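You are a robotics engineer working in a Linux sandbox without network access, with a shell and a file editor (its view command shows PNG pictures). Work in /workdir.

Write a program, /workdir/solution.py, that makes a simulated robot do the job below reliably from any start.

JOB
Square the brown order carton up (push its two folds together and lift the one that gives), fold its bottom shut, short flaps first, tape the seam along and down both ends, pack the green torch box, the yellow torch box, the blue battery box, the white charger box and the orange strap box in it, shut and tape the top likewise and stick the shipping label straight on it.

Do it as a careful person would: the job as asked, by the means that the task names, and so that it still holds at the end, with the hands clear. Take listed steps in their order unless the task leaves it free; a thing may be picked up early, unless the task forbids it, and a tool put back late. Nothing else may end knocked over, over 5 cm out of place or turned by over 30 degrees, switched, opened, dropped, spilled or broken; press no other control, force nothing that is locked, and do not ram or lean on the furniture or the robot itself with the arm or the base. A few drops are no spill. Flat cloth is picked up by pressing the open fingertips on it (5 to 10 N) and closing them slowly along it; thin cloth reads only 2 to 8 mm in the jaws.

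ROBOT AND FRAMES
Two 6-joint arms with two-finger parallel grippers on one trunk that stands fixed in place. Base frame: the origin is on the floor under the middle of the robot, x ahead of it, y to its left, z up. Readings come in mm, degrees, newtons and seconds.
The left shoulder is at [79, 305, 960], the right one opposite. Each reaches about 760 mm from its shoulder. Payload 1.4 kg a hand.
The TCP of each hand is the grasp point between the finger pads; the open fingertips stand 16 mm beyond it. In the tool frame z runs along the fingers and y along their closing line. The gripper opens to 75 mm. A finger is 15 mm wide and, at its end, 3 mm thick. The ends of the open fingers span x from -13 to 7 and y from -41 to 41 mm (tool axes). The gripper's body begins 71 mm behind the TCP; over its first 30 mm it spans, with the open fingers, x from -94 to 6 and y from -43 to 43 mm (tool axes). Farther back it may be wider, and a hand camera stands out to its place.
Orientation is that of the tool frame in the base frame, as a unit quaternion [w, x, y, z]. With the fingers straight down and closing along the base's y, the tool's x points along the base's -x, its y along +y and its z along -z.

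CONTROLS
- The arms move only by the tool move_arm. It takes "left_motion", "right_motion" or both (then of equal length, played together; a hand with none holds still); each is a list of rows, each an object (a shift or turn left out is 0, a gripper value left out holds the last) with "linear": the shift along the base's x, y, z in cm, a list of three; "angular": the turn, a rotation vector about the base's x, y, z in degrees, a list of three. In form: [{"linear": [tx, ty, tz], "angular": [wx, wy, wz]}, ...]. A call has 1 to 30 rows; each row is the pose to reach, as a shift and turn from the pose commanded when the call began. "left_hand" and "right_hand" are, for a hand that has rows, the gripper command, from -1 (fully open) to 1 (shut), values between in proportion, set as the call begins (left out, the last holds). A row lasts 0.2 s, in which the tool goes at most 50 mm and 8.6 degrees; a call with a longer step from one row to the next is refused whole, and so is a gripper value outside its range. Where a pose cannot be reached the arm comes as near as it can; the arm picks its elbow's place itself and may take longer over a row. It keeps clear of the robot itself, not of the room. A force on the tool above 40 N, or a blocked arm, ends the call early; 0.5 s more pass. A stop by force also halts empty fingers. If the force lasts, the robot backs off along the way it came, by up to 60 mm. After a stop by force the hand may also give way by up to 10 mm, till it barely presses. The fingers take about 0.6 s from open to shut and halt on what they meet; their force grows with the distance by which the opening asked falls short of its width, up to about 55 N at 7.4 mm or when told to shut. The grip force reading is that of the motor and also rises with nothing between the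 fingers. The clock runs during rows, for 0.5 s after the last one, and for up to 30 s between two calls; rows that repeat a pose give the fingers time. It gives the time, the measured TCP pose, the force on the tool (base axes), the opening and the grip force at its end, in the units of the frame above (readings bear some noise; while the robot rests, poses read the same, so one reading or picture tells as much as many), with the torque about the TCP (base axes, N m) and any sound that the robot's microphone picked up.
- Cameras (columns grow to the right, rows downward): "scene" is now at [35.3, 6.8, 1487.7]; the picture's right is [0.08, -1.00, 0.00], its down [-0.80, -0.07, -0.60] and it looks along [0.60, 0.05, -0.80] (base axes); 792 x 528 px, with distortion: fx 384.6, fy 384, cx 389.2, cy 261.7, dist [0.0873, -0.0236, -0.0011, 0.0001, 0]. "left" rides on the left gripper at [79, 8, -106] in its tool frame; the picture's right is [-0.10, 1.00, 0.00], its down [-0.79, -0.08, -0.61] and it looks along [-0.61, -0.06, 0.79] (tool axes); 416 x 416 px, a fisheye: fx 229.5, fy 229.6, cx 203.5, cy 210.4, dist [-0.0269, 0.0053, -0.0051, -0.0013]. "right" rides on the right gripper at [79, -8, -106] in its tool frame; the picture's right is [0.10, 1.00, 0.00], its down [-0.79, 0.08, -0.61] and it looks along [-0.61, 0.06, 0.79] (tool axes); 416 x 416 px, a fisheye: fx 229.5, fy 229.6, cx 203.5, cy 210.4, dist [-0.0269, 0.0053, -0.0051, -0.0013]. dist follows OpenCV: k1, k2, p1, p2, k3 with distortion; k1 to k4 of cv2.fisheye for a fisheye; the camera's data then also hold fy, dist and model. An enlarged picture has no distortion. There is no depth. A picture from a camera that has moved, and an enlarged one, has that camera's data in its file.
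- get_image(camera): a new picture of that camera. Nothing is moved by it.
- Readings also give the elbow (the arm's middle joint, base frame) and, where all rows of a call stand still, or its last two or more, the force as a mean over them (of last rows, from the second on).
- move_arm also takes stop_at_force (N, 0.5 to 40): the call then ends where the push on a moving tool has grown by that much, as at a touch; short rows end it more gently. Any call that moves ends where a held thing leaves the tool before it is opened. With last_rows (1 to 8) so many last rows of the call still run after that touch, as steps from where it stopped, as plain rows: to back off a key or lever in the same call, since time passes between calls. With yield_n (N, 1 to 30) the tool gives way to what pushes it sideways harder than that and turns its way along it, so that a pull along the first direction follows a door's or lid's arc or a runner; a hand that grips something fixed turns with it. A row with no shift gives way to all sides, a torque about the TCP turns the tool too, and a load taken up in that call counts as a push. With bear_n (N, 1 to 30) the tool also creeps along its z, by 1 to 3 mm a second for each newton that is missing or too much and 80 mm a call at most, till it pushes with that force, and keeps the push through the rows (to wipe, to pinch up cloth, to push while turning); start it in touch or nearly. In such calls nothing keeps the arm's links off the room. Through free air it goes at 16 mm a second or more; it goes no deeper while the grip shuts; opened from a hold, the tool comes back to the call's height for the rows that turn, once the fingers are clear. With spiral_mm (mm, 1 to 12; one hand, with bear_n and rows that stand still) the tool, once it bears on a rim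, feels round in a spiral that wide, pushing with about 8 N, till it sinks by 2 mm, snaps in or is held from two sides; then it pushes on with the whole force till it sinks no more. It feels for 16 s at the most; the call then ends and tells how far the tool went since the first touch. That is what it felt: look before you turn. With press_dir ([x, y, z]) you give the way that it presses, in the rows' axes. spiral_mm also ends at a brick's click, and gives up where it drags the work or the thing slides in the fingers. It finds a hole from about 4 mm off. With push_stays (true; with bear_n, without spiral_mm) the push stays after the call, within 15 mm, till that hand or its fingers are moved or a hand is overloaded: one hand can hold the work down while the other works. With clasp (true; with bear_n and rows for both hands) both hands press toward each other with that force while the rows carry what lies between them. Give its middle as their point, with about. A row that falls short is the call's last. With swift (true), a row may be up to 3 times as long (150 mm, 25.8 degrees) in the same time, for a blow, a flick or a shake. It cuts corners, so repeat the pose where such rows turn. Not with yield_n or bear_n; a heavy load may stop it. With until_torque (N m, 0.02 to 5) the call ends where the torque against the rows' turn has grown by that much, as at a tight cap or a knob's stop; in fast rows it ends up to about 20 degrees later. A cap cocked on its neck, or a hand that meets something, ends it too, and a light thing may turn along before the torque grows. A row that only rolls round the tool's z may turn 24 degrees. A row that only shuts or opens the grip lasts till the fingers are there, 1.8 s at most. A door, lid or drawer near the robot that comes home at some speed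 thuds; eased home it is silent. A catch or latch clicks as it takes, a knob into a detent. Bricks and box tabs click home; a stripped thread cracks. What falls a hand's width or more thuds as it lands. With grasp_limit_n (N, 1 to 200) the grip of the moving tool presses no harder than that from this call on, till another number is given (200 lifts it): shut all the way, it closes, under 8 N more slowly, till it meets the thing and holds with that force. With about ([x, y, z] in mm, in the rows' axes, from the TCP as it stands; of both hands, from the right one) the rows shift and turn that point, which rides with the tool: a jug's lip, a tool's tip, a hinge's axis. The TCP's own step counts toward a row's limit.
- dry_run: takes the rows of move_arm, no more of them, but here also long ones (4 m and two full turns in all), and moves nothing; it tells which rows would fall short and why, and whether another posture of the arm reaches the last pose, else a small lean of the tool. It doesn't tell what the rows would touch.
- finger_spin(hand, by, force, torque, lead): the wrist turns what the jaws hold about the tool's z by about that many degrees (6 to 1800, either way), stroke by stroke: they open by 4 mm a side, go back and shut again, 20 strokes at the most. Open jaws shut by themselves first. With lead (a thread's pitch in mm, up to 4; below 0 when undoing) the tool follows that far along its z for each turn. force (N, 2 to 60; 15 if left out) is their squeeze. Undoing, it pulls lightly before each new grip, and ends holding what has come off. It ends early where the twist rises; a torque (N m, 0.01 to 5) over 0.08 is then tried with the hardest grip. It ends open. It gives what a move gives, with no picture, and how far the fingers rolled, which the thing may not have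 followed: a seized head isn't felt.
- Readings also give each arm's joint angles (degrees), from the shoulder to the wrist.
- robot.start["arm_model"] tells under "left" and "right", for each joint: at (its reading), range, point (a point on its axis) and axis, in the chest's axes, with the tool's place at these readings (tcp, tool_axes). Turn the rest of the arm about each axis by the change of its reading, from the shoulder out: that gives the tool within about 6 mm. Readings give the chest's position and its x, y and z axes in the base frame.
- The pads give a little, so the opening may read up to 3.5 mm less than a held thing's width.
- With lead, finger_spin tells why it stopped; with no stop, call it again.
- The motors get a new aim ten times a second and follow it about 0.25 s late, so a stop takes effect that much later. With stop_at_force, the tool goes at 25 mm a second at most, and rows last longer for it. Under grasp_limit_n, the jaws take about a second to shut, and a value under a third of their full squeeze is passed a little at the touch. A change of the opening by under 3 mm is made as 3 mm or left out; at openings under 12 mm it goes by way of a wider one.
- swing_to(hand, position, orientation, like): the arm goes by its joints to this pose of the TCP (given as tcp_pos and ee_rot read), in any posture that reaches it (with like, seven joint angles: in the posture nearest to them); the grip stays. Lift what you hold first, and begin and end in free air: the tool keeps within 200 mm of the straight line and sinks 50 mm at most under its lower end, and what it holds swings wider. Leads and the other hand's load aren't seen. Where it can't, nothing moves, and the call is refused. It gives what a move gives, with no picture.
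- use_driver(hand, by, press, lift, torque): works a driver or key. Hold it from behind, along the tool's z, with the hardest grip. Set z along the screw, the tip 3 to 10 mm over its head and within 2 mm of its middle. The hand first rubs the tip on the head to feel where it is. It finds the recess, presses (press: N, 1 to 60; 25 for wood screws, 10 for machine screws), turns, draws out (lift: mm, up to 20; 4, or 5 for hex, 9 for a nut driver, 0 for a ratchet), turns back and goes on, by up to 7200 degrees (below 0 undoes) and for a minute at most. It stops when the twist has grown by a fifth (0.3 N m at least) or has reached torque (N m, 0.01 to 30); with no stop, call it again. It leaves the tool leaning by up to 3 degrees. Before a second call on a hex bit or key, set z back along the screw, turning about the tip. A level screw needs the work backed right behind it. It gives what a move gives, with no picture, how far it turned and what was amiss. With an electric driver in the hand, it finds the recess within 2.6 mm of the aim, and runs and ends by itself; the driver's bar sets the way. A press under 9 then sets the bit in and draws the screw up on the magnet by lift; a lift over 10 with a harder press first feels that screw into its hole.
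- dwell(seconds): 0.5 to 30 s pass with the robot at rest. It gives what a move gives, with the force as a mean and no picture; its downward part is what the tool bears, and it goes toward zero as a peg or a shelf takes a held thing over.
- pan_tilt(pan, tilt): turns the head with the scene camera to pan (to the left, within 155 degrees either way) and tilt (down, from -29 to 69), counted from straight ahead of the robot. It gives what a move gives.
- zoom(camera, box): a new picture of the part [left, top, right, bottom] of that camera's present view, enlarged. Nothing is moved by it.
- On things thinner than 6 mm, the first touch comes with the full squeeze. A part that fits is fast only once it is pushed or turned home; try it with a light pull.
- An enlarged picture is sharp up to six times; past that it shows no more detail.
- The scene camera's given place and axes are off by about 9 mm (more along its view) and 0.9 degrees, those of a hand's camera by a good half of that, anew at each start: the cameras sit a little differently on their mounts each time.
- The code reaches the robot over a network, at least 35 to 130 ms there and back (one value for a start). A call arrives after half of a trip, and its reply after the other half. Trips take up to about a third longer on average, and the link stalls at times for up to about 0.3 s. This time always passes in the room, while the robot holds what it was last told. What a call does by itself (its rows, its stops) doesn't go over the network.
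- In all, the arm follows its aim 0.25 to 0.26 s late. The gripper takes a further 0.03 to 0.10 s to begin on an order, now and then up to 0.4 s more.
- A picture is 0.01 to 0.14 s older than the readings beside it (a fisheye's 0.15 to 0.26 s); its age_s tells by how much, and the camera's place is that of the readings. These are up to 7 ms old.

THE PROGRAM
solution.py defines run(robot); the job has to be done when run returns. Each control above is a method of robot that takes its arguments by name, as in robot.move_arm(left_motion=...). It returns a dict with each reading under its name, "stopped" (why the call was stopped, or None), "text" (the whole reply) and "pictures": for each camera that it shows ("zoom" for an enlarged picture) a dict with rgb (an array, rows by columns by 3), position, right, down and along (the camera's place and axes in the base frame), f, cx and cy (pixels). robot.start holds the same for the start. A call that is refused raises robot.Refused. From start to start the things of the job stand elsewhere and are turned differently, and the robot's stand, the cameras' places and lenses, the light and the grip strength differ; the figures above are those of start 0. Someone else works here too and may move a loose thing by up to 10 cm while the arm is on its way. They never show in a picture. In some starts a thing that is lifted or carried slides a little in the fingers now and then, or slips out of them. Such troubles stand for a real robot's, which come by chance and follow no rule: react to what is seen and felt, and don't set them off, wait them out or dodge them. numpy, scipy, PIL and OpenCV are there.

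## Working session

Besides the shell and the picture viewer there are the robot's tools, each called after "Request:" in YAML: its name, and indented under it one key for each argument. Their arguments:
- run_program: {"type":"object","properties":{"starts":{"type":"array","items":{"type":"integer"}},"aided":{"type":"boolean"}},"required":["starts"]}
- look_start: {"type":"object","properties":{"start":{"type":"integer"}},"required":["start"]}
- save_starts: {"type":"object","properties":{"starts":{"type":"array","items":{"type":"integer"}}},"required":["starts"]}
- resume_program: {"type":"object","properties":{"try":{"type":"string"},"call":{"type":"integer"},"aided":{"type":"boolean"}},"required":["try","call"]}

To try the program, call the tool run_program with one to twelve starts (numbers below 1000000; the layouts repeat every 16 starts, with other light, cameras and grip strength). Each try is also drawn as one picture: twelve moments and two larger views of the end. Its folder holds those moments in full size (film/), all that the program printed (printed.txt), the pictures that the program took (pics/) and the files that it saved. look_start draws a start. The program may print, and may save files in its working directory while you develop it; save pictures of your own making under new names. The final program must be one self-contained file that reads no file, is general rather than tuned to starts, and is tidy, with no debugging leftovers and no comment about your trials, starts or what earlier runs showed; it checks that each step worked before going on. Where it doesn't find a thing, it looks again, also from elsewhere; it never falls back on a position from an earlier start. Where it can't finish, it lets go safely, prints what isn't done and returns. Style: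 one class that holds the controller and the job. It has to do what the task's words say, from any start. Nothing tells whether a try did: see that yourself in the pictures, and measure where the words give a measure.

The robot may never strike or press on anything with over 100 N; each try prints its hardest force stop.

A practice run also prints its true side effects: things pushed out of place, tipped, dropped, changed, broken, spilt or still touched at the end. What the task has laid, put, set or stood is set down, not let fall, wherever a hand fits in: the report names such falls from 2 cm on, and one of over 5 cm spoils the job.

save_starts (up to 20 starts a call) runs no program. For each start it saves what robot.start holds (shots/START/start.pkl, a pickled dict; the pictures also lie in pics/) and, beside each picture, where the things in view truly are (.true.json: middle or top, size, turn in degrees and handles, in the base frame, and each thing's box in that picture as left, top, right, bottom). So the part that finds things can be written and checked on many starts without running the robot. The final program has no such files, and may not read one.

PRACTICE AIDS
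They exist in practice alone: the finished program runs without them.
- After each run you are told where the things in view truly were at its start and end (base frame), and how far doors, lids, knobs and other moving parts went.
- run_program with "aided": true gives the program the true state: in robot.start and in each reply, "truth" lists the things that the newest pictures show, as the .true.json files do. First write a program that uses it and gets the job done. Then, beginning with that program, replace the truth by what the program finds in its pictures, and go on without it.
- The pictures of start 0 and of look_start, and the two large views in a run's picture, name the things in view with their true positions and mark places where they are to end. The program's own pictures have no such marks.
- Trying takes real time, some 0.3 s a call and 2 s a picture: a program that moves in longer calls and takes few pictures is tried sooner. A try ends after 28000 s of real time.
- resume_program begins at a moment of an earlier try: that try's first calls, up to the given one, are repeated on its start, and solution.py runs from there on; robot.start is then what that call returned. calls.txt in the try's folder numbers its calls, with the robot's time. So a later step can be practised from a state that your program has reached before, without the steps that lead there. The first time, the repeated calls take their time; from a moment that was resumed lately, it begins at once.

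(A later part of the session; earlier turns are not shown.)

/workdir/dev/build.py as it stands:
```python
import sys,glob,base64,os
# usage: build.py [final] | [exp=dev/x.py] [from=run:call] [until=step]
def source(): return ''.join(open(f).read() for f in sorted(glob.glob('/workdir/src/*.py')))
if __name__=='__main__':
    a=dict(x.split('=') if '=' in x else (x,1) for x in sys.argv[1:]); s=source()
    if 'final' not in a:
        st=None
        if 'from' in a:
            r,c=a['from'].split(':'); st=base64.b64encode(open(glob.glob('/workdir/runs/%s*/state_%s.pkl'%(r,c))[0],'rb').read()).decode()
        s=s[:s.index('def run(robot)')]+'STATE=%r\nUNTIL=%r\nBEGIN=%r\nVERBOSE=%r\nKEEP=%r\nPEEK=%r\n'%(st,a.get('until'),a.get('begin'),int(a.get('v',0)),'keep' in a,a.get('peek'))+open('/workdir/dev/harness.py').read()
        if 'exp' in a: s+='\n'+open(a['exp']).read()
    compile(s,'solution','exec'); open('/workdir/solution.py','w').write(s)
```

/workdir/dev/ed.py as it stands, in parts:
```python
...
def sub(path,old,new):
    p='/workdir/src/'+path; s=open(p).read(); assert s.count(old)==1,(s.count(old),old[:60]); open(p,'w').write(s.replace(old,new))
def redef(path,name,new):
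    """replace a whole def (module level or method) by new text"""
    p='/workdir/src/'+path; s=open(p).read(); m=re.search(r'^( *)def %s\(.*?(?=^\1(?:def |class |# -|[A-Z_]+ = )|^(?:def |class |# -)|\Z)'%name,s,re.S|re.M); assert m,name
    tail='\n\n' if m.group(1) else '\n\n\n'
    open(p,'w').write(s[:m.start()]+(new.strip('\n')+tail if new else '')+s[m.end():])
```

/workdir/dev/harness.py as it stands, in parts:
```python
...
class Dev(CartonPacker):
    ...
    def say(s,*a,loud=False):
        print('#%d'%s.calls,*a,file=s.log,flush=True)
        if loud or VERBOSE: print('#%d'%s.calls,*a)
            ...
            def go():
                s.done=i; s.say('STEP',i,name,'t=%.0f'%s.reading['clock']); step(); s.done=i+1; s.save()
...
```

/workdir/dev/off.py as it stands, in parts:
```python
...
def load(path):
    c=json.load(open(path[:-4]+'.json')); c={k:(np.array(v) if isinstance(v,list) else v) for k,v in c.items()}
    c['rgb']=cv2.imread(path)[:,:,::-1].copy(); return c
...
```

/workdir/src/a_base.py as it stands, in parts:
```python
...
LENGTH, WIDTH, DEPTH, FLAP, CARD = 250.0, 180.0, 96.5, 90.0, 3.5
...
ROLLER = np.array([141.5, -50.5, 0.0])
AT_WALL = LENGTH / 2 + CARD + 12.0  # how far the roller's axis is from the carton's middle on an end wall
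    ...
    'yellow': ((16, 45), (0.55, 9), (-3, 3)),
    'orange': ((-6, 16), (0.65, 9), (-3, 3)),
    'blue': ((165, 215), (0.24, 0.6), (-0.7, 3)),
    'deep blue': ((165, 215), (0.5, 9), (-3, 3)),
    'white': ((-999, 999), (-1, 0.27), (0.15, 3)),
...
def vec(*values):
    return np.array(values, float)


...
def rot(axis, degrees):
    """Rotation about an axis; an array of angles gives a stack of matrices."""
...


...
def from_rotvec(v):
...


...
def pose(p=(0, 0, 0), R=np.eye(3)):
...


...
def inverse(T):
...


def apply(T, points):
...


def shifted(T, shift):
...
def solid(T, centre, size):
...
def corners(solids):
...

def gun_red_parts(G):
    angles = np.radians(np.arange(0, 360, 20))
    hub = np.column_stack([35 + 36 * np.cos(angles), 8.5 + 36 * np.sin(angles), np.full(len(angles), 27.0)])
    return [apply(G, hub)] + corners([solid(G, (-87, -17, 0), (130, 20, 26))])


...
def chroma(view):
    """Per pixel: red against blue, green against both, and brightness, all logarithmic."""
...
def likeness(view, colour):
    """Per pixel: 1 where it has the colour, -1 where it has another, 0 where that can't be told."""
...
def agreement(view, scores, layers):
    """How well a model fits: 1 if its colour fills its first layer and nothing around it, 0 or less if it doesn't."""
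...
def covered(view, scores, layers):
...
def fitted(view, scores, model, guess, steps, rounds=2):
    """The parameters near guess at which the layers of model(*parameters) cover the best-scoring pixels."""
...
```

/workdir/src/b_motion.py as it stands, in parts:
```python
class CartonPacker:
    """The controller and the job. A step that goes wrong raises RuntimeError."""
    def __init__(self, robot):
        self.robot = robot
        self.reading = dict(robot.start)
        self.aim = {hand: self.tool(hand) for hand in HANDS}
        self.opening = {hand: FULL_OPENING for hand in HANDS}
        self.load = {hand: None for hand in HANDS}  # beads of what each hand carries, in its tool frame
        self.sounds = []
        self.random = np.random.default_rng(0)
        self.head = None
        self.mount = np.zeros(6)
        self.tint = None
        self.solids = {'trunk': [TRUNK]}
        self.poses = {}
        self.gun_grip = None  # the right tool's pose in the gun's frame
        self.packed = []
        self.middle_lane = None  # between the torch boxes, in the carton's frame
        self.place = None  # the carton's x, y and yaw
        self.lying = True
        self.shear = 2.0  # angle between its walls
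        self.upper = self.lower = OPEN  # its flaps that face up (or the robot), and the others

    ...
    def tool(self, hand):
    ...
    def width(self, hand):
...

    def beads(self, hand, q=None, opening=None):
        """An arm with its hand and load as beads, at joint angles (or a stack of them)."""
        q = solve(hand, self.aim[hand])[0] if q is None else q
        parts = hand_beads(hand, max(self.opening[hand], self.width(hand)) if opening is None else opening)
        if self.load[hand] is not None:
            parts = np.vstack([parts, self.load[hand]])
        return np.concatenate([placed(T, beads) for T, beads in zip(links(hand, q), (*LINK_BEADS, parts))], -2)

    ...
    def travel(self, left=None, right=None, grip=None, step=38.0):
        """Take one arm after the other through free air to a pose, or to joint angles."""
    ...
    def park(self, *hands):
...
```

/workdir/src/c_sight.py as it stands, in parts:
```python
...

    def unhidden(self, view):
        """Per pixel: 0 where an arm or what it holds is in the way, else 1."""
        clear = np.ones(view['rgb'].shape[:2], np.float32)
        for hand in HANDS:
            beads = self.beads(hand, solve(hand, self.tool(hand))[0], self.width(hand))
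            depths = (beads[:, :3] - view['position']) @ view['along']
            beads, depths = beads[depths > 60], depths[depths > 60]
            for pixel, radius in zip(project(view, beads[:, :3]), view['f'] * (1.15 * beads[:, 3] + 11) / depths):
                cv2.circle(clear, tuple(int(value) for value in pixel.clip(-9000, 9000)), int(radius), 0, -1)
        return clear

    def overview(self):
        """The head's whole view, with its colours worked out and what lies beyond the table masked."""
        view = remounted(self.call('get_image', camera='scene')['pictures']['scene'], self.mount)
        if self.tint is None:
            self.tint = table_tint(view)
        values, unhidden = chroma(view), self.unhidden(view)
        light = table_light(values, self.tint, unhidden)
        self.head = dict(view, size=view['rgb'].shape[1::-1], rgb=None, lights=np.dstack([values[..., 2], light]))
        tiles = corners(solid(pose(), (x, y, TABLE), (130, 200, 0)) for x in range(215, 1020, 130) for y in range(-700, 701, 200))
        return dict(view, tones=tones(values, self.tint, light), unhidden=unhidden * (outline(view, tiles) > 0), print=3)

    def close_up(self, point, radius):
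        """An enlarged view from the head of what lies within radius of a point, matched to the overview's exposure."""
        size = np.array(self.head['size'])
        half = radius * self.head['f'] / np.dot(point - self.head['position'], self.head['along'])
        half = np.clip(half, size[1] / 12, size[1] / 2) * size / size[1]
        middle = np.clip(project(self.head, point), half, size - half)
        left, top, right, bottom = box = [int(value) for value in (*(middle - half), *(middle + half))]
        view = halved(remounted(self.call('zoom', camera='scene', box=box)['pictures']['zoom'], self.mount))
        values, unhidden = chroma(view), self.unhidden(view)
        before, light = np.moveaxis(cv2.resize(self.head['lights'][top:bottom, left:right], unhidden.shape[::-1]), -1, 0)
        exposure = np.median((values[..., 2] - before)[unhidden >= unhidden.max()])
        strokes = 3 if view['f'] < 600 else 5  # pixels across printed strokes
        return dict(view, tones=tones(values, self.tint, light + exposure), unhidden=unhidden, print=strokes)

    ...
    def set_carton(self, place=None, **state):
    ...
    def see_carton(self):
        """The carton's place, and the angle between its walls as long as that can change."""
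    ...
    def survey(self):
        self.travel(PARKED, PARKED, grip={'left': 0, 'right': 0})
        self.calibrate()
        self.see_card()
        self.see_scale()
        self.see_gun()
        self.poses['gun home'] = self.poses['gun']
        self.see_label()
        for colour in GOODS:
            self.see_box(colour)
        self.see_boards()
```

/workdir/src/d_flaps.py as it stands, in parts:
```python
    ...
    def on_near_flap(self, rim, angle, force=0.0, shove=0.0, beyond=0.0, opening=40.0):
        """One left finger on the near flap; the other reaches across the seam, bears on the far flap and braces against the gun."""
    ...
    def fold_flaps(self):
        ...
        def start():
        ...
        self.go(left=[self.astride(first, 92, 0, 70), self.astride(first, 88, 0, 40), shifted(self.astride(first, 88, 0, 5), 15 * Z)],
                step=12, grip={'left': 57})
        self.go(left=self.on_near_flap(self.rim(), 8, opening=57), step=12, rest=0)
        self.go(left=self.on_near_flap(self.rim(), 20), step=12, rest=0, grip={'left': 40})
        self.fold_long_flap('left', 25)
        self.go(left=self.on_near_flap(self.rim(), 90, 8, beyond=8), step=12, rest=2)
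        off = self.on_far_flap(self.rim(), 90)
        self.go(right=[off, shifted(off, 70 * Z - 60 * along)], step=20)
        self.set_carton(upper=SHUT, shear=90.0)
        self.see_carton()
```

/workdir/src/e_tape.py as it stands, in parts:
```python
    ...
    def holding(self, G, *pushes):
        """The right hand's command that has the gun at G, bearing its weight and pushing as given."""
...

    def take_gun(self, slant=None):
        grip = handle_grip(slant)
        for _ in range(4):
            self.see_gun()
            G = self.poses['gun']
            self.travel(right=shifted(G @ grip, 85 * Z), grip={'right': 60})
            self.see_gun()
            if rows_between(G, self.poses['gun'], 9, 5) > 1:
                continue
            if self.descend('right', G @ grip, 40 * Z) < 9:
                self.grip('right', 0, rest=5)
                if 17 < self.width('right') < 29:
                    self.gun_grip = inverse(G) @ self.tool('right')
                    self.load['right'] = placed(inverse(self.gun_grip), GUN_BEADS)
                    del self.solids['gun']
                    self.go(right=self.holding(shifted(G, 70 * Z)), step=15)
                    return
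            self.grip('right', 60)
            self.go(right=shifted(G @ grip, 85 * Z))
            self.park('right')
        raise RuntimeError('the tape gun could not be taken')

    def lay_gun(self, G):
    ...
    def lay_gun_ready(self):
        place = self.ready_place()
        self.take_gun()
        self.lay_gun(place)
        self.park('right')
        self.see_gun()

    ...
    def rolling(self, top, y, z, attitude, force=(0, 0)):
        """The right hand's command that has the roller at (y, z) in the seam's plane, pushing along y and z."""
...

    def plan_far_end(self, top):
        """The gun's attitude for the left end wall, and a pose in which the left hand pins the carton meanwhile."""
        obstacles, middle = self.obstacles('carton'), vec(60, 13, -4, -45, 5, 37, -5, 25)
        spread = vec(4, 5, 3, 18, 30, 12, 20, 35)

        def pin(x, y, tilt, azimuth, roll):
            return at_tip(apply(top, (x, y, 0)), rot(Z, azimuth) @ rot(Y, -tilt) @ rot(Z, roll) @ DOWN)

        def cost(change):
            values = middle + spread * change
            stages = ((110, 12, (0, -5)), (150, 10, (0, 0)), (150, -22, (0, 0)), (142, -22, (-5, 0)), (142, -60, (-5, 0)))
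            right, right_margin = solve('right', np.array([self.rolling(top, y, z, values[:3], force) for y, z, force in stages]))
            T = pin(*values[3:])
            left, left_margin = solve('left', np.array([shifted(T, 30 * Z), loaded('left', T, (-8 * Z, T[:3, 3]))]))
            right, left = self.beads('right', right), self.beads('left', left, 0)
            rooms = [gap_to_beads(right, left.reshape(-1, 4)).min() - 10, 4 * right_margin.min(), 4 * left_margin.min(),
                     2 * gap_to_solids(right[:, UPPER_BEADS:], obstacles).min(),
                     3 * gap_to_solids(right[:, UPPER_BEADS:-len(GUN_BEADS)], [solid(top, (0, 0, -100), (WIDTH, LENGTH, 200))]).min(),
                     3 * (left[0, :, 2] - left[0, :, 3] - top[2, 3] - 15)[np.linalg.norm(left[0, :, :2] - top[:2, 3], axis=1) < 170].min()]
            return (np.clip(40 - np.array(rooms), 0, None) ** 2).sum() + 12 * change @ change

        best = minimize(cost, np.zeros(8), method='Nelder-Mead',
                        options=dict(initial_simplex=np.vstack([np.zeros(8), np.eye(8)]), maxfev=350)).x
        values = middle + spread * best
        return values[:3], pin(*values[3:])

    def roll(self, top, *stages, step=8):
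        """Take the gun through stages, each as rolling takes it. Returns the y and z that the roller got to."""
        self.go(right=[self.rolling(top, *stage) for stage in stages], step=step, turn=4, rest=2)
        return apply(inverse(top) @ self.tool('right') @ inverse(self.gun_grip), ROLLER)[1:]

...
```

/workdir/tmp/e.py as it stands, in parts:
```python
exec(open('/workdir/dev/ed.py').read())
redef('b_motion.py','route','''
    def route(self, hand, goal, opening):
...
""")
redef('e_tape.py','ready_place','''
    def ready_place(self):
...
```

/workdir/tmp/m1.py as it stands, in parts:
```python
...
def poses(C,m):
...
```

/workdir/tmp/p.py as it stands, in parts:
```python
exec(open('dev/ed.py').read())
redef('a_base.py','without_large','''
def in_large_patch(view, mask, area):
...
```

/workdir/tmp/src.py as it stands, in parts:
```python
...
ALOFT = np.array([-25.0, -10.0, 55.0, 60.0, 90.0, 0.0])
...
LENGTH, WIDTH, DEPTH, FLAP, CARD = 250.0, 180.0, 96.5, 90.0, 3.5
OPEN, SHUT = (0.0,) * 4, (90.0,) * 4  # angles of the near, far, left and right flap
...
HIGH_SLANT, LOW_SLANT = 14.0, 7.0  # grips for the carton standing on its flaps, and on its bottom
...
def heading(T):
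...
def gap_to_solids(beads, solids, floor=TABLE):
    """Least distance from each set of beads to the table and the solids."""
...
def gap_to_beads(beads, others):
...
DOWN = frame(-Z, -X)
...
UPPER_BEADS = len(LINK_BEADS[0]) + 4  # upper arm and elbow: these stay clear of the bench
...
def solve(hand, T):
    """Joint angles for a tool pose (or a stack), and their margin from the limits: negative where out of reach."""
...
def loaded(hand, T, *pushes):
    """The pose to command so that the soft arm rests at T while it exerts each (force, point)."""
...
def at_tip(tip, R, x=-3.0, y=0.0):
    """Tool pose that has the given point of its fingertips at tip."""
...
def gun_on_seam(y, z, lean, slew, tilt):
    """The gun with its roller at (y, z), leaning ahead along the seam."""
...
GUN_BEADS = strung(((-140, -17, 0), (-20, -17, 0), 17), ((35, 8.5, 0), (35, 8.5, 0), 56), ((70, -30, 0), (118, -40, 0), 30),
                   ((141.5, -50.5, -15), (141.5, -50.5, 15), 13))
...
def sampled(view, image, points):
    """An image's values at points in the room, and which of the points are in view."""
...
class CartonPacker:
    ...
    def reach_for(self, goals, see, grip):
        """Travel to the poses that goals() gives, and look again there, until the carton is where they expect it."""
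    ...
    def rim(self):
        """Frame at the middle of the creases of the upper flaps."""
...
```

```bash
cd /workdir; cat dev/ed.py; cat dev/rl.sh; bash dev/rl.sh 102_start1 120 | head -40 | cut -c1-230; grep -n "heard" runs/102_start1*/log.txt | sed -n 1,40p | cut -c1-140
```

```text
import re,sys
def sub(path,old,new):
    p='/workdir/src/'+path; s=open(p).read(); assert s.count(old)==1,(s.count(old),old[:60]); open(p,'w').write(s.replace(old,new))
def redef(path,name,new):
    """replace a whole def (module level or method) by new text"""
    p='/workdir/src/'+path; s=open(p).read(); m=re.search(r'^( *)def %s\(.*?(?=^\1(?:def |class |# -|[A-Z_]+ = )|^(?:def |class |# -)|\Z)'%name,s,re.S|re.M); assert m,name
    tail='\n\n' if m.group(1) else '\n\n\n'
    open(p,'w').write(s[:m.start()]+(new.strip('\n')+tail if new else '')+s[m.end():])
#!/bin/bash
# roll lines of a run
grep -E "roll|see_carton|FAIL" /workdir/runs/$1*/log.txt | sed -n "/^#${2:-1}/,\$p" | grep -v zoom | grep -E "roll|FAIL" | sed -E "s/<(main|go):[0-9]+//; s/ q \[.*//; s/ g \[.*//; s/roll:[0-9]+<//; s/, '[kfl][^']*'\)//; s/  +/ /g" | cut -c1-${3:-170}
183:#130 ! roll:1406<tape_right_end:1417 ['heard: rip']
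190:#134 ! roll:1406<tape_seam:1450 ['heard: snap, rip, rip']
198:#139 ! roll:1406<tape_seam:1458 ['heard: snap']
204:#144 ! roll:1406<tape_left_end:1432 ['heard: rip']
208:#146 ! roll:1406<tape_left_end:1438 ['heard: rip']
212:#148 ! roll:1406<tape_left_end:1439 ['heard: rip']
221:#154 ! roll:1406<tape_seam:1464 ['heard: snap']
548:#403 ! roll:1406<tape_right_end:1415 ['heard: rip']
552:#405 ! roll:1406<tape_right_end:1417 ['heard: snap, rip, rip']
559:#409 ! roll:1406<tape_seam:1450 ['heard: rip, rip']
567:#414 ! roll:1406<tape_seam:1458 ['heard: snap']
572:#418 ! tape_seam:1460<main:1860 ['heard: rip']
574:#419 ! roll:1406<tape_left_end:1432 ['heard: rip']
578:#421 ! roll:1406<tape_left_end:1438 ['heard: rip']
582:#423 ! roll:1406<tape_left_end:1439 ['heard: rip, snap, rip']
591:#429 ! roll:1406<tape_seam:1464 ['heard: snap']
```

```bash
cd /workdir; cat > tmp/p1.py <<'E'
exec(open('dev/ed.py').read())
sub('a_base.py',"    'orange': ((-6, 16), (0.65, 9), (-3, 3)),\n","    'orange': ((-6, 16), (0.65, 9), (-3, 3)),\n    'tape': ((-4, 20), (0.85, 9), (-3, 3)),\n")
redef('a_base.py','gun_red_parts','''
def disc(x, y, radius, *heights):
    angles = np.radians(np.arange(0, 360, 15))
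    return np.array([(x + radius * np.cos(angle), y + radius * np.sin(angle), z) for z in heights for angle in angles])


def gun_red_parts(G):
    return [apply(G, disc(35, 8.5, 36, 27))] + corners([solid(G, (-87, -17, 0), (130, 21, 26))])


def gun_layers(G):
    """What is red or tape on the gun; that with its side plate, which mirrors the tape; and what is red."""
    strip = np.vstack([disc(*ROLLER[:2], 12, -23), disc(*ROLLER[:2], 12, 24)[9:20], [(72, 46, -23), (72, 46, 24)]])
    plate = [(141, -52, -27), (-25, -29, -27), (-25, 20, -27), (70, 20, -27)]
    parts = [apply(G, disc(35, 8.5, 53, -23, 26)), apply(G, strip)] + gun_red_parts(G)
    return [parts, parts + [apply(G, plate)], parts[2:]]
''')
sub('b_motion.py','''    def beads(self, hand, q=None, opening=None):
        """An arm with its hand and load as beads, at joint angles (or a stack of them)."""''','''    def beads(self, hand, q=None, opening=None, bare=False):
        """An arm with its hand and, unless bare, its load as beads, at joint angles (or a stack of them)."""''')
sub('b_motion.py',"        if self.load[hand] is not None:\n            parts = np.vstack","        if self.load[hand] is not None and not bare:\n            parts = np.vstack")
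sub('c_sight.py','''    def unhidden(self, view):
        """Per pixel: 0 where an arm or what it holds is in the way, else 1."""''','''    def unhidden(self, view, bare=False):
        """Per pixel: 0 where an arm or, unless bare, what it holds is in the way, else 1."""''')
sub('c_sight.py',"self.width(hand))\n            depths","self.width(hand), bare)\n            depths")
sub('c_sight.py',"def close_up(self, point, radius):","def close_up(self, point, radius, bare=False):")
sub('c_sight.py',"values, unhidden = chroma(view), self.unhidden(view)\n        before","values, unhidden = chroma(view), self.unhidden(view, bare)\n        before")
sub('e_tape.py','''    def plan_far_end(self, top):''','''    def seam(self):
        return shifted(self.rim(), CARD / 2 * Z)

    def sight_gun(self, on_top=False):
        """Look how the gun sits in the hand. Returns the seam's frame, moved by what the roller is off its readings."""
        def model(*error):
            return gun_layers(seen_at(*error))

        def seen_at(*error):
            return pose(roller + error[:3], from_rotvec(error[3:]) @ G[:3, :3]) @ pose(-ROLLER)

        def slipped(angle):
            error = (tcp - roller) - rot(G[:3, 1], angle) @ (tcp - roller)
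            return vec(*error[:2], self.seam()[2, 3] + 12 - roller[2] if on_top else -7, *(angle * G[:3, 1]))

        G, tcp = self.held_gun(), self.tool('right')[:3, 3]
        roller = apply(G, ROLLER)
        view = self.close_up(apply(G, (10, -15, 0)), 170, bare=True)
        tape, red = likeness(view, 'tape'), likeness(view, 'red')
        both, weight = np.maximum(tape, red), (120 / view['f']) ** 2
        scores = [weight * both.clip(-1, 0), weight * both.clip(0), weight / 2 * (red.clip(0) - tape.clip(0))]
        error = max((fitted(view, scores, model, slipped(angle), (8, 8, 0.01 if on_top else 2, 2, 2, 2)) for angle in (0, -9, 9)),
                    key=lambda error: covered(view, scores, model(*error)))
        if agreement(view, [both], model(*error)) < 0.35:
            raise RuntimeError('the tape gun is not where the hand should hold it')
        self.gun_grip[:3, :3] = seen_at(*error)[:3, :3].T @ self.tool('right')[:3, :3]
        return shifted(self.seam(), apply(self.held_gun(), ROLLER) - roller - error[:3])

    def plan_far_end(self, top):''')
sub('e_tape.py','''    def take_gun(self, slant=None):''','''    def held_gun(self):
        return self.tool('right') @ inverse(self.gun_grip)

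    def take_gun(self, slant=None):''')
sub('e_tape.py',"apply(inverse(top) @ self.tool('right') @ inverse(self.gun_grip), ROLLER)[1:]","apply(inverse(top) @ self.held_gun(), ROLLER)[1:]")
E
python3 tmp/p1.py; cat > dev/e61.py <<'E'
def main(c):
    def rep(tag,top):
        r=apply(inverse(top)@c.held_gun(),ROLLER); c.say(tag,r,[x for x in c.sounds if x],loud=True); c.sounds=[]
    up=(-10,0,0); top=c.seam()
    c.travel(right=c.rolling(top,-AT_WALL-50,-50,up),step=28)
    top=c.sight_gun(); c.say('offset',(top-c.seam())[:3,3],c.gun_grip[:3,3],c.held_gun()[:3,3]-c.truth['red tape gun']['centre'],loud=True)
    c.sounds=[]
    y,_=c.roll(top,(-AT_WALL,-53,up),(-AT_WALL,-53,up,(6,0))); rep('press',top)
    top=top@pose(Y*np.clip(y+AT_WALL-3,-12,15))
    for st in [(-AT_WALL,-23,up,(6,1)),(-AT_WALL,-8,up,(5,1.5)),(-AT_WALL,0,up,(4,1.5)),(-139,5,up,(3,1.5)),(-137,8,up,(2.5,1.5)),(-133,11,up,(2.5,1)),(-128,12,up,(2.5,0)),(-124,12,up,(2.5,-1.5)),(-118,12,up,(2,-3)),(-112,12,(-8,0,0),(2,-4)),(-90,12,(-5,0,0),(2,-6))]:
        c.roll(top,st); rep(str(st[:2])+str(st[3]),top)
    t2=c.sight_gun(True); c.say('offset',(t2-c.seam())[:3,3],c.held_gun()[:3,3]-c.truth['red tape gun']['centre'],loud=True)
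    c.roll(t2,(-50,12,(0,0,0),(2,-7))); rep('-50',t2)
    c.roll(t2,(25,12,(0,0,0),(0,-7))); rep('25',t2)
    c.roll(t2,(25,60,(0,0,0)),(-190,60,up),(-290,80,up),step=25)
    c.close_up(c.seam()[:3,3],170)
E
grep -n "take_gun\|tape_right" runs/102_start1*/log.txt | sed -n 8,22p | cut -c1-120
```

```text
172:#121 descend:678<take_gun:1318 r p [ 378.3 -312.4  812.9] lag [-1.  -0.8 -1.9] F [0.  0.2 0.8] w 59.8 q [ -2  20 119
173:#122 descend:681<take_gun:1318 r p [ 376.9 -312.4  790.1] lag [-0.6 -1.6 -1. ] F [-1.2  0.7  0.3] w 59.8 q [ -2  23 
174:#123 descend:681<take_gun:1318 r p [ 377.3 -312.3  770.5] lag [-0.9 -1.7 -1.4] F [-1.2 -0.4 -0.1] w 59.8 q [ -2  27 
175:#124 grip:674<take_gun:1319 r p [ 378.8 -312.5  770.6] lag [-2.5 -1.5 -1.5] F [-0.1 -0.3  0.3] w 22.0 q [ -2  27 122
176:#125 take_gun:1324<tape_seam:1444 r p [ 380.  -312.1  839.5] lag [ 7.8 -6.5  9.5] F [ 0.7 -0.2 -5.6] w 21.8 q [ -2  
179:#127 travel:768<tape_right_end:1413 r p [ 429.7 -260.4 1065.9] lag [-4.6  1.  40.8] F [ 1.5  0.3 -6.5] w 21.8 q [ 13
180:#128 roll:1406<tape_right_end:1415 r p [ 430.4 -206.  1065.4] lag [-8.8 23.6 55.4] F [ 0.7 -5.2 -2.8] w 21.8 q [ 26 
182:#129 peek roll:1406<tape_right_end:1415 (([334.0, 3.0, 879.0], -92.0, 90), 'kbf 90.3 kw 88 fbf 90.3 lbf 90 ltf 0 lw 
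183:#130 ! roll:1406<tape_right_end:1417 ['heard: rip']
184:#130 roll:1406<tape_right_end:1417 r p [ 430.  -203.3 1123.8] lag [-14.   21.3  61.4] F [-0.5 -5.3 -5. ] w 21.8 q [ 
186:#131 peek roll:1406<tape_right_end:1417 (([333.0, 7.0, 882.0], -92.0, 90), 'kbf 90.3 kw 88 fbf 90.3 lbf 90 ltf 0 lw 
187:#132 roll:1406<tape_right_end:1419 r p [ 429.2 -181.6 1134.6] lag [-4.9  0.7 34.5] F [-0.3 -1.  -4.8] w 21.8 q [ 31 
189:#133 peek roll:1406<tape_right_end:1419 (([333.0, 3.0, 879.0], -92.0, 90), 'kbf 90.3 kw 88 fbf 90.3 lbf 90 ltf 0 lw 
537:#394 travel:768<take_gun:1314 r p [ 378.4 -309.1  856.6] lag [ 0.6 -2.7 -0.6] F [0.6 0.  0.6] w 60.1 q [  2  17 113 
540:#396 descend:678<take_gun:1318 r p [ 378.6 -309.7  813.2] lag [ 0.3 -2.1 -2.2] F [-0.2  0.5  0.5] w 60.1 q [  2  21 
```

```bash
cd /workdir; python3 dev/build.py exp=dev/e61.py from=102_start1:126 keep
```

```text
(no output)
```

Request:
resume_program:
  try: "102_start1"
  call: 126
  aided: true

```text
start 1: the program ran to its end; ended at 258 s after 19 calls; force stops 0; side effects: od gun is still touched; od carton back bottom is still touched; od carton front bottom is still touched; picture: runs/105_start1/film.png
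truly, at the start (base frame, mm): brown order carton middle [391.0, 179.0, 742.0], turned -83.0 degrees; green torch box middle [487.0, 437.0, 776.0], turned 117.0 degrees; brown order carton inside top [349.0, 174.0, 833.0], turned -83.0 degrees; yellow torch box middle [567.0, 478.0, 776.0], turned 117.0 degrees; blue battery box middle [662.0, 467.0, 759.0], turned 117.0 degrees; white charger box middle [616.0, 560.0, 765.0], turned 117.0 degrees; orange strap box middle [702.0, 545.0, 760.0], turned 117.0 degrees; shipping label middle [542.0, -360.0, 823.0], turned -85.0 degrees; brown order carton back bottom flap middle [321.0, -11.0, 752.0], turned to 0.0 degrees (shut 90.0, open 0.0); brown order carton front bottom flap middle [298.0, 167.0, 742.0], turned to 0.0 degrees (shut 90.0, open 0.0); brown order carton back wall middle [414.0, 1.0, 752.0], turned to 178.0 degrees (shut 90.0, open 0.0); brown order carton left bottom flap middle [297.0, 202.0, 749.0], turned to 0.0 degrees (shut 90.0, open 0.0); brown order carton left wall middle [386.0, 214.0, 749.0], turned to 2.0 degrees (shut 90.0, open 0.0); brown order carton back top flap middle [507.0, 13.0, 752.0], turned to 0.0 degrees (shut 90.0, open 0.0); brown order carton left top flap middle [476.0, 226.0, 749.0], turned to 0.0 degrees (shut 90.0, open 0.0); brown order carton front top flap middle [484.0, 191.0, 742.0], turned to 0.0 degrees (shut 90.0, open 0.0)
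truly, at the end (base frame, mm): brown order carton middle [334.0, 4.0, 879.0], turned -92.0 degrees; green torch box middle [487.0, 437.0, 776.0], turned 117.0 degrees; brown order carton inside top [425.0, 0.0, 921.0], turned -92.0 degrees; yellow torch box middle [567.0, 478.0, 776.0], turned 117.0 degrees; blue battery box middle [662.0, 467.0, 759.0], turned 117.0 degrees; orange strap box middle [702.0, 545.0, 760.0], turned 117.0 degrees; shipping label middle [542.0, -360.0, 823.0], turned -85.0 degrees; brown order carton left bottom flap middle [430.0, 84.0, 923.0], turned to 89.9 degrees (shut 90.0, open 0.0); red tape gun middle [421.0, -361.0, 1136.0], turned 87.0 degrees; brown order carton back bottom flap middle [472.0, 4.0, 927.0], turned to 90.1 degrees (shut 90.0, open 0.0); brown order carton front bottom flap middle [379.0, 2.0, 927.0], turned to 90.1 degrees (shut 90.0, open 0.0); brown order carton left wall middle [430.0, 130.0, 879.0], turned to 91.8 degrees (shut 90.0, open 0.0); brown order carton back wall middle [517.0, 3.0, 879.0], turned to 88.2 degrees (shut 90.0, open 0.0); brown order carton right bottom flap middle [421.0, -78.0, 923.0], turned to 89.9 degrees (shut 90.0, open 0.0); brown order carton left top flap middle [430.0, 130.0, 789.0], turned to 0.0 degrees (shut 90.0, open 0.0); brown order carton back top flap middle [513.0, 3.0, 785.0], turned to 4.8 degrees (shut 90.0, open 0.0)
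truly, parts that move: brown order carton back bottom flap turns from 90 (shut) to 0 (open) degrees: 0 at the start, -0.4 to 90.3 on the way, 90.1 at the end; brown order carton front bottom flap turns from 90 (shut) to 0 (open) degrees: 0 at the start, -1.3 to 90.3 on the way, 90.1 at the end; brown order carton back wall turns from 90 (shut) to 0 (open) degrees: 178 at the start, 45 to 178 on the way, 88.2 at the end; brown order carton left bottom flap turns from 90 (shut) to 0 (open) degrees: 0 at the start, 0 to 90 on the way, 89.9 at the end; brown order carton left wall turns from 90 (shut) to 0 (open) degrees: 2 at the start, 2 to 135 on the way, 91.8 at the end; brown order carton back top flap turns from 90 (shut) to 0 (open) degrees: 0 at the start, 0 to 10.7 on the way, 4.8 at the end; brown order carton left top flap turns from 90 (shut) to 0 (open) degrees: 0 at the start, 0 to 0 on the way, 0 at the end; brown order carton front top flap turns from 90 (shut) to 0 (open) degrees: 0 at the start, -2.9 to 2.3 on the way, 2.3 at the end
#128 offset [-5.2  1.2  8.3] [-52.8 -15.7  -6.4] [-6.4  0.  12.4]
#129 press [   0.8 -133.2  -46.6] []
#130 (-140.5, -23)(6, 1) [   5.3 -132.4   -9.9] ['rip']
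#131 (-140.5, -8)(5, 1.5) [  2.8 -98.6  31.4] ['rip']
#132 (-140.5, 0)(4, 1.5) [   3.8 -100.6   36.7] []
#133 (-139, 5)(3, 1.5) [   5.3 -106.5   38.6] []
#134 (-137, 8)(2.5, 1.5) [   6.5 -109.    39.6] []
#135 (-133, 11)(2.5, 1) [   4.9 -107.3   38.9] []
#136 (-128, 12)(2.5, 0) [   0.1 -104.3   27.5] []
#137 (-124, 12)(2.5, -1.5) [  -3.7 -105.1   17. ] []
#138 (-118, 12)(2, -3) [  -2.8 -102.6   15.8] []
#139 (-112, 12)(2, -4) [ -2.5 -99.2  15.2] []
#140 (-90, 12)(2, -6) [ -2.1 -78.9  14.2] ['rip']
#141 offset [-8.1  3.7 10.6] [-8.5  2.3  9.7]
#142 -50 [ -3.  -40.3  11.8] ['rip']
#143 25 [ 0.3 16.6 11.3] ['rip', 'rip']
#145 END step 6 t=258 cpu=3
```

```bash
cd /workdir; cat > dev/last.py <<'E'
import sys,glob,os,cv2,numpy as np
# last.py run [n] : the last n pictures of a run side by side
ims=[]
for r in sys.argv[1].split(','):
    fs=sorted(glob.glob(glob.glob('/workdir/runs/%s*'%r)[0]+'/pics/*.png'),key=lambda f:int(os.path.basename(f).split('_')[0]))
    ims+=[cv2.resize(cv2.imread(f),(792,528)) for f in fs[-int(sys.argv[2] if len(sys.argv)>2 else 1):]]
if len(ims)>1 and len(ims)%2: ims.append(ims[0]*0)
cv2.imwrite('/workdir/tmp/s.png',np.vstack([np.hstack(ims[i:i+2]) for i in range(0,len(ims),2)]))
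E
python3 dev/last.py 105 2
```

```text
(no output)
```

View /workdir/tmp/s.png

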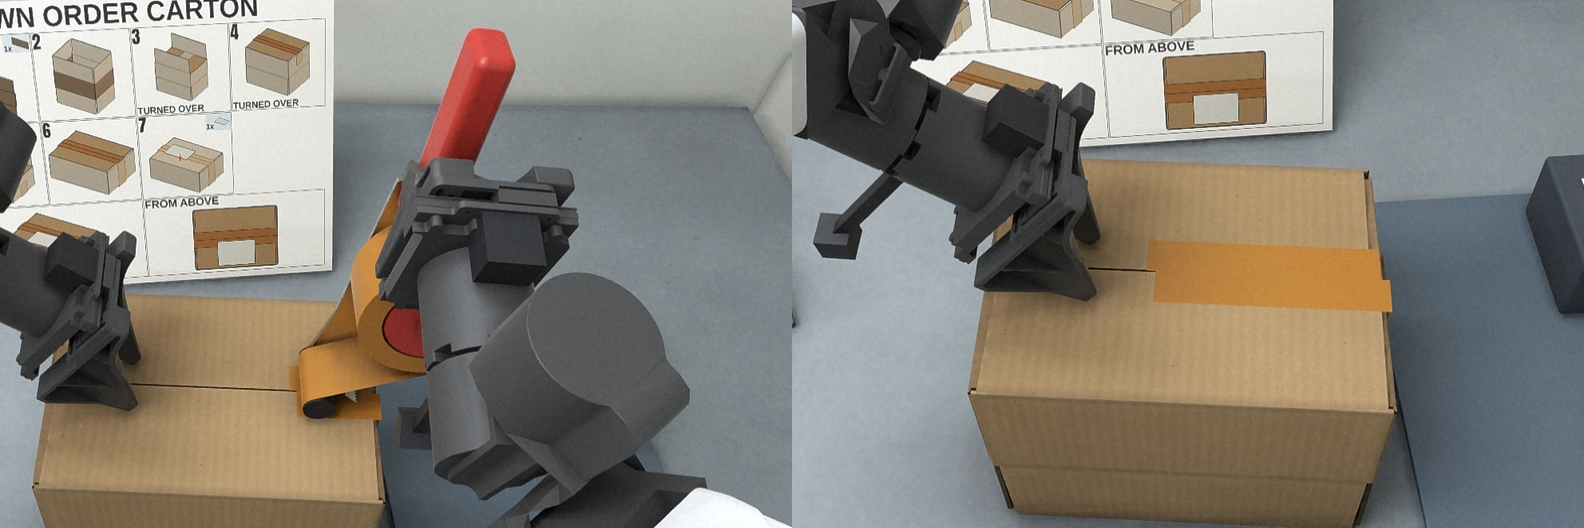

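```bash
cd /workdir; sed -i 's/    for st in \[.*/    for st in [(-AT_WALL,-23,up,(5.5,0)),(-AT_WALL,-12,up,(4.5,0)),(-AT_WALL,-4,up,(3.5,0)),(-AT_WALL,2,up,(3,0)),(-139,7,up,(2.5,0)),(-136,10,up,(2.5,0)),(-132,12,up,(2.5,0)),(-126,12,up,(2,-1)),(-118,12,up,(2,-3)),(-112,12,(-8,0,0),(2,-4)),(-90,12,(-5,0,0),(2,-6))]:/' dev/e61.py; python3 dev/build.py exp=dev/e61.py from=102_start1:126 keep
```

```text
(no output)
```

Request:
resume_program:
  try: "102_start1"
  call: 126
  aided: true

```text
start 1: the program ran to its end; ended at 257 s after 19 calls; force stops 0; side effects: od gun is still touched; od carton back bottom is still touched; od carton front bottom is still touched; picture: runs/106_start1/film.png
truly, at the start (base frame, mm): brown order carton middle [391.0, 179.0, 742.0], turned -83.0 degrees; green torch box middle [487.0, 437.0, 776.0], turned 117.0 degrees; brown order carton inside top [349.0, 174.0, 833.0], turned -83.0 degrees; yellow torch box middle [567.0, 478.0, 776.0], turned 117.0 degrees; blue battery box middle [662.0, 467.0, 759.0], turned 117.0 degrees; white charger box middle [616.0, 560.0, 765.0], turned 117.0 degrees; orange strap box middle [702.0, 545.0, 760.0], turned 117.0 degrees; shipping label middle [542.0, -360.0, 823.0], turned -85.0 degrees; brown order carton back bottom flap middle [321.0, -11.0, 752.0], turned to 0.0 degrees (shut 90.0, open 0.0); brown order carton front bottom flap middle [298.0, 167.0, 742.0], turned to 0.0 degrees (shut 90.0, open 0.0); brown order carton back wall middle [414.0, 1.0, 752.0], turned to 178.0 degrees (shut 90.0, open 0.0); brown order carton left bottom flap middle [297.0, 202.0, 749.0], turned to 0.0 degrees (shut 90.0, open 0.0); brown order carton left wall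 middle [386.0, 214.0, 749.0], turned to 2.0 degrees (shut 90.0, open 0.0); brown order carton back top flap middle [507.0, 13.0, 752.0], turned to 0.0 degrees (shut 90.0, open 0.0); brown order carton left top flap middle [476.0, 226.0, 749.0], turned to 0.0 degrees (shut 90.0, open 0.0); brown order carton front top flap middle [484.0, 191.0, 742.0], turned to 0.0 degrees (shut 90.0, open 0.0)
truly, at the end (base frame, mm): brown order carton middle [333.0, 3.0, 879.0], turned -92.0 degrees; green torch box middle [487.0, 437.0, 776.0], turned 117.0 degrees; brown order carton inside top [425.0, 0.0, 921.0], turned -92.0 degrees; yellow torch box middle [567.0, 478.0, 776.0], turned 117.0 degrees; shipping label middle [542.0, -360.0, 823.0], turned -85.0 degrees; brown order carton left bottom flap middle [430.0, 84.0, 923.0], turned to 90.0 degrees (shut 90.0, open 0.0); red tape gun middle [420.0, -364.0, 1136.0], turned 86.0 degrees; brown order carton back bottom flap middle [471.0, 5.0, 927.0], turned to 90.3 degrees (shut 90.0, open 0.0); brown order carton left wall middle [430.0, 130.0, 879.0], turned to 92.0 degrees (shut 90.0, open 0.0); brown order carton front bottom flap middle [379.0, 2.0, 927.0], turned to 90.3 degrees (shut 90.0, open 0.0); brown order carton back wall middle [517.0, 3.0, 879.0], turned to 88.0 degrees (shut 90.0, open 0.0); brown order carton right bottom flap middle [420.0, -78.0, 923.0], turned to 90.0 degrees (shut 90.0, open 0.0); brown order carton left top flap middle [430.0, 130.0, 789.0], turned to 0.0 degrees (shut 90.0, open 0.0); brown order carton front top flap middle [335.0, 3.0, 785.0], turned to 2.6 degrees (shut 90.0, open 0.0); brown order carton right wall middle [420.0, -124.0, 879.0], turned to 92.0 degrees (shut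 90.0, open 0.0); brown order carton right top flap middle [420.0, -124.0, 789.0], turned to -0.0 degrees (shut 90.0, open 0.0)
truly, parts that move: brown order carton back bottom flap turns from 90 (shut) to 0 (open) degrees: 0 at the start, 0 to 90.3 on the way, 90.3 at the end; brown order carton front bottom flap turns from 90 (shut) to 0 (open) degrees: 0 at the start, 0 to 90.3 on the way, 90.3 at the end; brown order carton back wall turns from 90 (shut) to 0 (open) degrees: 178 at the start, 88 to 178 on the way, 88 at the end; brown order carton left bottom flap turns from 90 (shut) to 0 (open) degrees: 0 at the start, 0 to 90 on the way, 90 at the end; brown order carton left wall turns from 90 (shut) to 0 (open) degrees: 2 at the start, 2 to 92 on the way, 92 at the end; brown order carton back top flap turns from 90 (shut) to 0 (open) degrees: 0 at the start, 0 to 0 on the way, 0 at the end; brown order carton left top flap turns from 90 (shut) to 0 (open) degrees: 0 at the start, 0 to 0 on the way, 0 at the end; brown order carton front top flap turns from 90 (shut) to 0 (open) degrees: 0 at the start, 0 to 2.6 on the way, 2.6 at the end
#128 offset [-6.4  2.9  9.2] [-52.8 -15.7  -6.4] [-7.8  1.1 12.1]
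#129 press [   0.6 -133.1  -47. ] []
#130 (-140.5, -23)(5.5, 0) [   0.6 -136.6  -22.8] ['rip']
#131 (-140.5, -12)(4.5, 0) [   0.3 -137.8  -12.4] ['rip']
#132 (-140.5, -4)(3.5, 0) [   0.7 -138.4   -2.7] []
#133 (-140.5, 2)(3, 0) [   2.3 -134.6    8.4] []
#134 (-139, 7)(2.5, 0) [   1.2 -121.7   19.5] []
#135 (-136, 10)(2.5, 0) [  -0.1 -115.9   23.6] []
#136 (-132, 12)(2.5, 0) [  -0.5 -110.6   24.3] []
#137 (-126, 12)(2, -1) [  -3.4 -109.9   16. ] []
#138 (-118, 12)(2, -3) [  -2.9 -104.5   14.8] []
#139 (-112, 12)(2, -4) [ -3.4 -99.8  14.3] []
#140 (-90, 12)(2, -6) [ -2.6 -79.6  13.3] ['rip']
#141 offset [-8.5  3.2 10.7] [-8.5  2.4  9.6]
#142 -50 [ -3.  -40.1  11.7] ['rip']
#143 25 [ 1.1 16.4 11.2] ['rip', 'rip']
#145 END step 6 t=257 cpu=3
```

```bash
cd /workdir; cat > tmp/p2.py <<'E'
exec(open('dev/ed.py').read())
sub('b_motion.py',"        self.gun_grip = None  # the right tool's pose in the gun's frame\n","""        self.gun_grip = None  # the right tool's pose in the gun's frame
        self.roller_error = np.zeros(3)  # how far the held gun's roller is from where the readings put it
        self.holding_flaps = False
""")
redef('e_tape.py','rolling','''
    def seam(self):
        """Frame in the middle of the shut flaps, as the right hand's readings have it when the roller is there."""
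        return shifted(self.rim(), CARD / 2 * Z - self.roller_error)

    def rolling(self, y, z, attitude, force=(0, 0)):
        """The right hand's command that has the roller at (y, z) in the seam's plane, pushing along y and z."""
        seam = self.seam()
        G = seam @ gun_on_seam(y, z, *attitude)
        return self.holding(G, (seam[:3, :3] @ vec(0, *force), apply(G, ROLLER)))

    def roll(self, *stages, step=8):
        """Take the gun through stages, each as rolling takes it. Returns where the roller got to, and whether tape came off the roll."""
        self.sounds = []
        self.go(right=[self.rolling(*stage) for stage in stages], step=step, turn=4, rest=2)
        return apply(inverse(self.seam()) @ self.held_gun(), ROLLER), 'rip' in self.sounds
''')
s=open('src/e_tape.py').read()
i=s.index("    def seam(self):\n        return shifted(self.rim(), CARD / 2 * Z)\n"); j=s.index('    def sight_gun')
s=s[:i]+s[j:]
s=s[:s.index('    def plan_far_end')]
s=s.replace('''"""Look how the gun sits in the hand. Returns the seam's frame, moved by what the roller is off its readings."""''','''"""Look how the gun sits in the hand and where its roller truly is. On top of the carton, its height is known."""''')
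s=s.replace("self.seam()[2, 3] + 12 - roller[2] if on_top","self.rim()[2, 3] + CARD / 2 + 12 - roller[2] if on_top")
s=s.replace("        return shifted(self.seam(), apply(self.held_gun(), ROLLER) - roller - error[:3])\n","        self.roller_error = roller + error[:3] - apply(self.held_gun(), ROLLER)\n")
s+='''    def plan_left_end(self):
        """The gun's attitude for the left end wall, and the left hand's pose on the rim that pins the carton meanwhile."""
        rim, obstacles = self.rim(), self.obstacles('carton')
        middle, spread = vec(60, 13, -4, -45, 5, 37, -5, 25), vec(4, 5, 3, 18, 30, 12, 20, 35)

        def pin(x, y, tilt, azimuth, roll):
            return at_tip(apply(rim, (x, y, CARD / 2)), rot(Z, azimuth) @ rot(Y, -tilt) @ rot(Z, roll) @ DOWN)

        def cost(change):
            values = middle + spread * change
            stages = ((110, 12, (0, -5)), (150, 10, (0, 0)), (150, -22, (0, 0)), (142, -22, (-5, 0)), (142, -60, (-5, 0)))
            right, right_margin = solve('right', np.array([self.rolling(y, z, values[:3], force) for y, z, force in stages]))
            T = pin(*values[3:])
            left, left_margin = solve('left', np.array([shifted(T, 30 * Z), loaded('left', T, (-8 * Z, T[:3, 3]))]))
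            right, left = self.beads('right', right), self.beads('left', left, 0)
            rooms = [gap_to_beads(right, left.reshape(-1, 4)).min() - 10, 4 * right_margin.min(), 4 * left_margin.min(),
                     2 * gap_to_solids(right[:, UPPER_BEADS:], obstacles).min(),
                     3 * gap_to_solids(right[:, UPPER_BEADS:-len(GUN_BEADS)], [solid(rim, (0, 0, -98), (WIDTH, LENGTH, 200))]).min(),
                     3 * (left[0, :, 2] - left[0, :, 3] - rim[2, 3] - 17)[np.linalg.norm(left[0, :, :2] - rim[:2, 3], axis=1) < 170].min()]
            return (np.clip(40 - np.array(rooms), 0, None) ** 2).sum() + 12 * change @ change

        best = minimize(cost, np.zeros(8), method='Nelder-Mead',
                        options=dict(initial_simplex=np.vstack([np.zeros(8), np.eye(8)]), maxfev=350)).x
        values = middle + spread * best
        return values[:3], inverse(rim) @ pin(*values[3:])

    def tape_right_end(self):
        """Press the tape's end on the right wall and roll up over the edge."""
        upright = (-10, 0, 0 if self.lower == OPEN else 5)
        for aside in (0, 0, 10, -10):
            self.travel(right=self.rolling(-AT_WALL - 50, -50, upright), step=28)
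            self.see_carton()
            self.sight_gun()
            self.roller_error[0] += aside
            (_, y, _), _ = self.roll((-AT_WALL, -55, upright), (-AT_WALL, -55, upright, (6, 0)))
            self.roller_error[1] -= np.clip(y + AT_WALL - 5, -12, 15)
            if self.roll((-AT_WALL, -23, upright, (5.5, 0)), (-AT_WALL, -8, upright, (4, 0)))[1]:
                break
            self.roll((-AT_WALL, -8, upright), (-AT_WALL - 40, -8, upright), step=20)
        else:
            raise RuntimeError('the tape does not stick')
        for lift in (0, 1, 2, 3):
            (_, y, z), _ = self.roll((-AT_WALL, 2, upright, (3, lift)), (-138, 8, upright, (2.3, lift)), (-132, 12, upright, (1.8, lift - 0.7)))
            if y > -129 and z > 5:
                self.roll((-122, 12, upright, (1.5, -3)), (-108, 12, (-8, 0, 0), (1.5, -5)), (-90, 12, (-5, 0, 0), (1.5, -6)))
                return
        raise RuntimeError('the roller does not come over the edge')

    def tape_along(self, start, end):
        """Roll from one stage on the seam to another, and once more if no tape comes off."""
        for _ in range(3):
            self.sight_gun(on_top=True)
            if self.roll((*start, (0, -6)), (*end, (1, -6.5)))[1]:
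                return
            self.roll(end, (end[0], 45, end[2]), (start[0] - 15, 45, start[2]), (start[0] - 15, *start[1:]), (start[0] - 15, *start[1:], (0, -6)), step=14)
        raise RuntimeError('the tape does not stick')

    def tape_left_end(self, attitude):
        """Roll over the left edge and down the wall, and tear the tape off."""
        for further in (0, 6, 12):
            (_, _, z), _ = self.roll(*((y + further, z, attitude, force) for y, z, force in (
                (128, 12, (1, -3.5)), (136, 10, (1, -2.5)), (141, 0, (0.5, -1.5)), (141, -10, (-0.5, -0.5)))))
            if z < -2:
                break
        else:
            raise RuntimeError('the roller does not come over the edge')
        self.roll((AT_WALL, -14, attitude, (-4, 0)))
        _, stuck = self.roll((AT_WALL, -22, attitude, (-5, 0)), (AT_WALL, -62, attitude, (-5, 0)))
        self.roll((AT_WALL + 15, -55, attitude))
        return stuck

    def hold_flaps(self):
        self.reach_for(lambda: {'left': shifted(self.on_near_flap(self.rim(), 90), 50 * Z)}, self.see_carton, grip={'left': 40})
        self.go(left=[self.on_near_flap(self.rim(), 90), self.on_near_flap(self.rim(), 90, 8, beyond=8)], step=12, rest=2)
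        self.holding_flaps = True

    def tape_shows(self):
        """Whether tape is seen on the seam from end to end."""
        view = self.close_up(self.rim()[:3, 3], 170)
        xs, ys = np.meshgrid(np.linspace(-6, 6, 5), np.arange(-116, 117, 2.0))
        scores, _ = sampled(view, likeness(view, 'tape'), apply(self.rim(), np.stack([xs, ys, np.full(xs.shape, CARD / 2)], -1)))
        return (scores.mean(1) > 0).all()

    def tape_seam(self):
        """Up the right end, along the seam and down the left end. The left hand holds the flaps until the tape does."""
        if not self.holding_flaps:
            self.hold_flaps()
        self.take_gun(HIGH_SLANT if self.lower == OPEN else LOW_SLANT)
        self.tape_right_end()
        self.tape_along((-85, 12, (-5, 0, 0)), (22, 12, (0, 0, 0)))

        T = self.tool('left')
        self.holding_flaps = False
        self.go(left=[T, shifted(T, (0, 10, 25)), shifted(T, (0, 60, 55))], step=14, grip={'left': 46})
        self.travel(left=ALOFT, grip={'left': 0})
        self.see_carton()
        attitude, pin = self.plan_left_end()
        self.roll((50, 12, attitude, (0, -5.5)))
        self.tape_along((55, 12, attitude), (110, 12, attitude))
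        self.see_carton()
        pin = self.rim() @ pin
        self.travel(left=shifted(pin, 30 * Z))
        self.go(left=[pin, loaded('left', pin, (-8 * Z, pin[:3, 3]))], step=8, rest=2)
        stuck = self.tape_left_end(attitude)
        self.go(left=[pin, shifted(pin, 30 * Z)], step=12, grip={'left': 6})
        self.travel(left=ALOFT)
        self.roll((AT_WALL + 25, -20, attitude), (AT_WALL + 25, 35, attitude), (100, 55, 0.6 * attitude), (0, 40, 0.1 * attitude), step=20)
        self.lay_gun(self.poses['gun'])
        self.park()
        self.see_carton()
        if not (stuck and self.tape_shows()):
            raise RuntimeError('the tape has a gap')

'''
open('src/e_tape.py','w').write(s)
sub('d_flaps.py',"        self.set_carton(upper=SHUT, shear=90.0)\n","        self.holding_flaps = True\n        self.set_carton(upper=SHUT, shear=90.0)\n")
sub('e_tape.py',"                    self.gun_grip = inverse(G) @ self.tool('right')\n","                    self.gun_grip, self.roller_error = inverse(G) @ self.tool('right'), np.zeros(3)\n")
sub('e_tape.py',"        self.take_gun()\n        self.lay_gun(place)\n","        self.take_gun()\n        self.poses.setdefault('gun home', self.poses['gun'])\n        self.lay_gun(place)\n")
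sub('c_sight.py',"        self.poses['gun home'] = self.poses['gun']\n","")
E
python3 tmp/p2.py; cat >> dev/harness.py <<'E'
def _roll(s,*a,**k):
    r=CartonPacker.roll(s,*a,**k); s.say('ROLL',a[-1][:2],a[-1][3:] and a[-1][3],'->',r[0],[x for x in s.sounds if x]); return r
Dev.roll=_roll
def _sight(s,*a,**k):
    CartonPacker.sight_gun(s,*a,**k); g=s.truth.get('red tape gun'); G=shifted(s.held_gun(),s.roller_error)
    s.say('ROLL sight',s.roller_error,g and g['call']==s.calls and ('centre err',G[:3,3]-g['centre'],g['yaw'],round(heading(G)),g['tilt'],round(float(np.degrees(np.arccos(G[2,2]))))))
Dev.sight_gun=_sight
E
cat > dev/rl.sh <<'E'
#!/bin/bash
grep -E "ROLL|FAIL|Trouble" /workdir/runs/$1*/log.txt | sed -E "s/ROLL //; s/  +/ /g" | cut -c1-${2:-150}
E
cat > dev/e62.py <<'E'
def main(c):
    c.holding_flaps=True; c.tape_seam()
E
grep -n STEP runs/102_start1*/log.txt runs/102_start3*/log.txt runs/102_start0*/log.txt | grep -E "tape the"; python3 dev/build.py exp=dev/e62.py from=102_start1:117 keep
```

```text
runs/102_start1/log.txt:166:#117 STEP 6 tape the bottom t=207
runs/102_start1/log.txt:534:#392 STEP 13 tape the top t=793
runs/102_start3/log.txt:168:#117 STEP 6 tape the bottom t=205
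runs/102_start3/log.txt:504:#369 STEP 13 tape the top t=719
runs/102_start0/log.txt:165:#117 STEP 6 tape the bottom t=208
```

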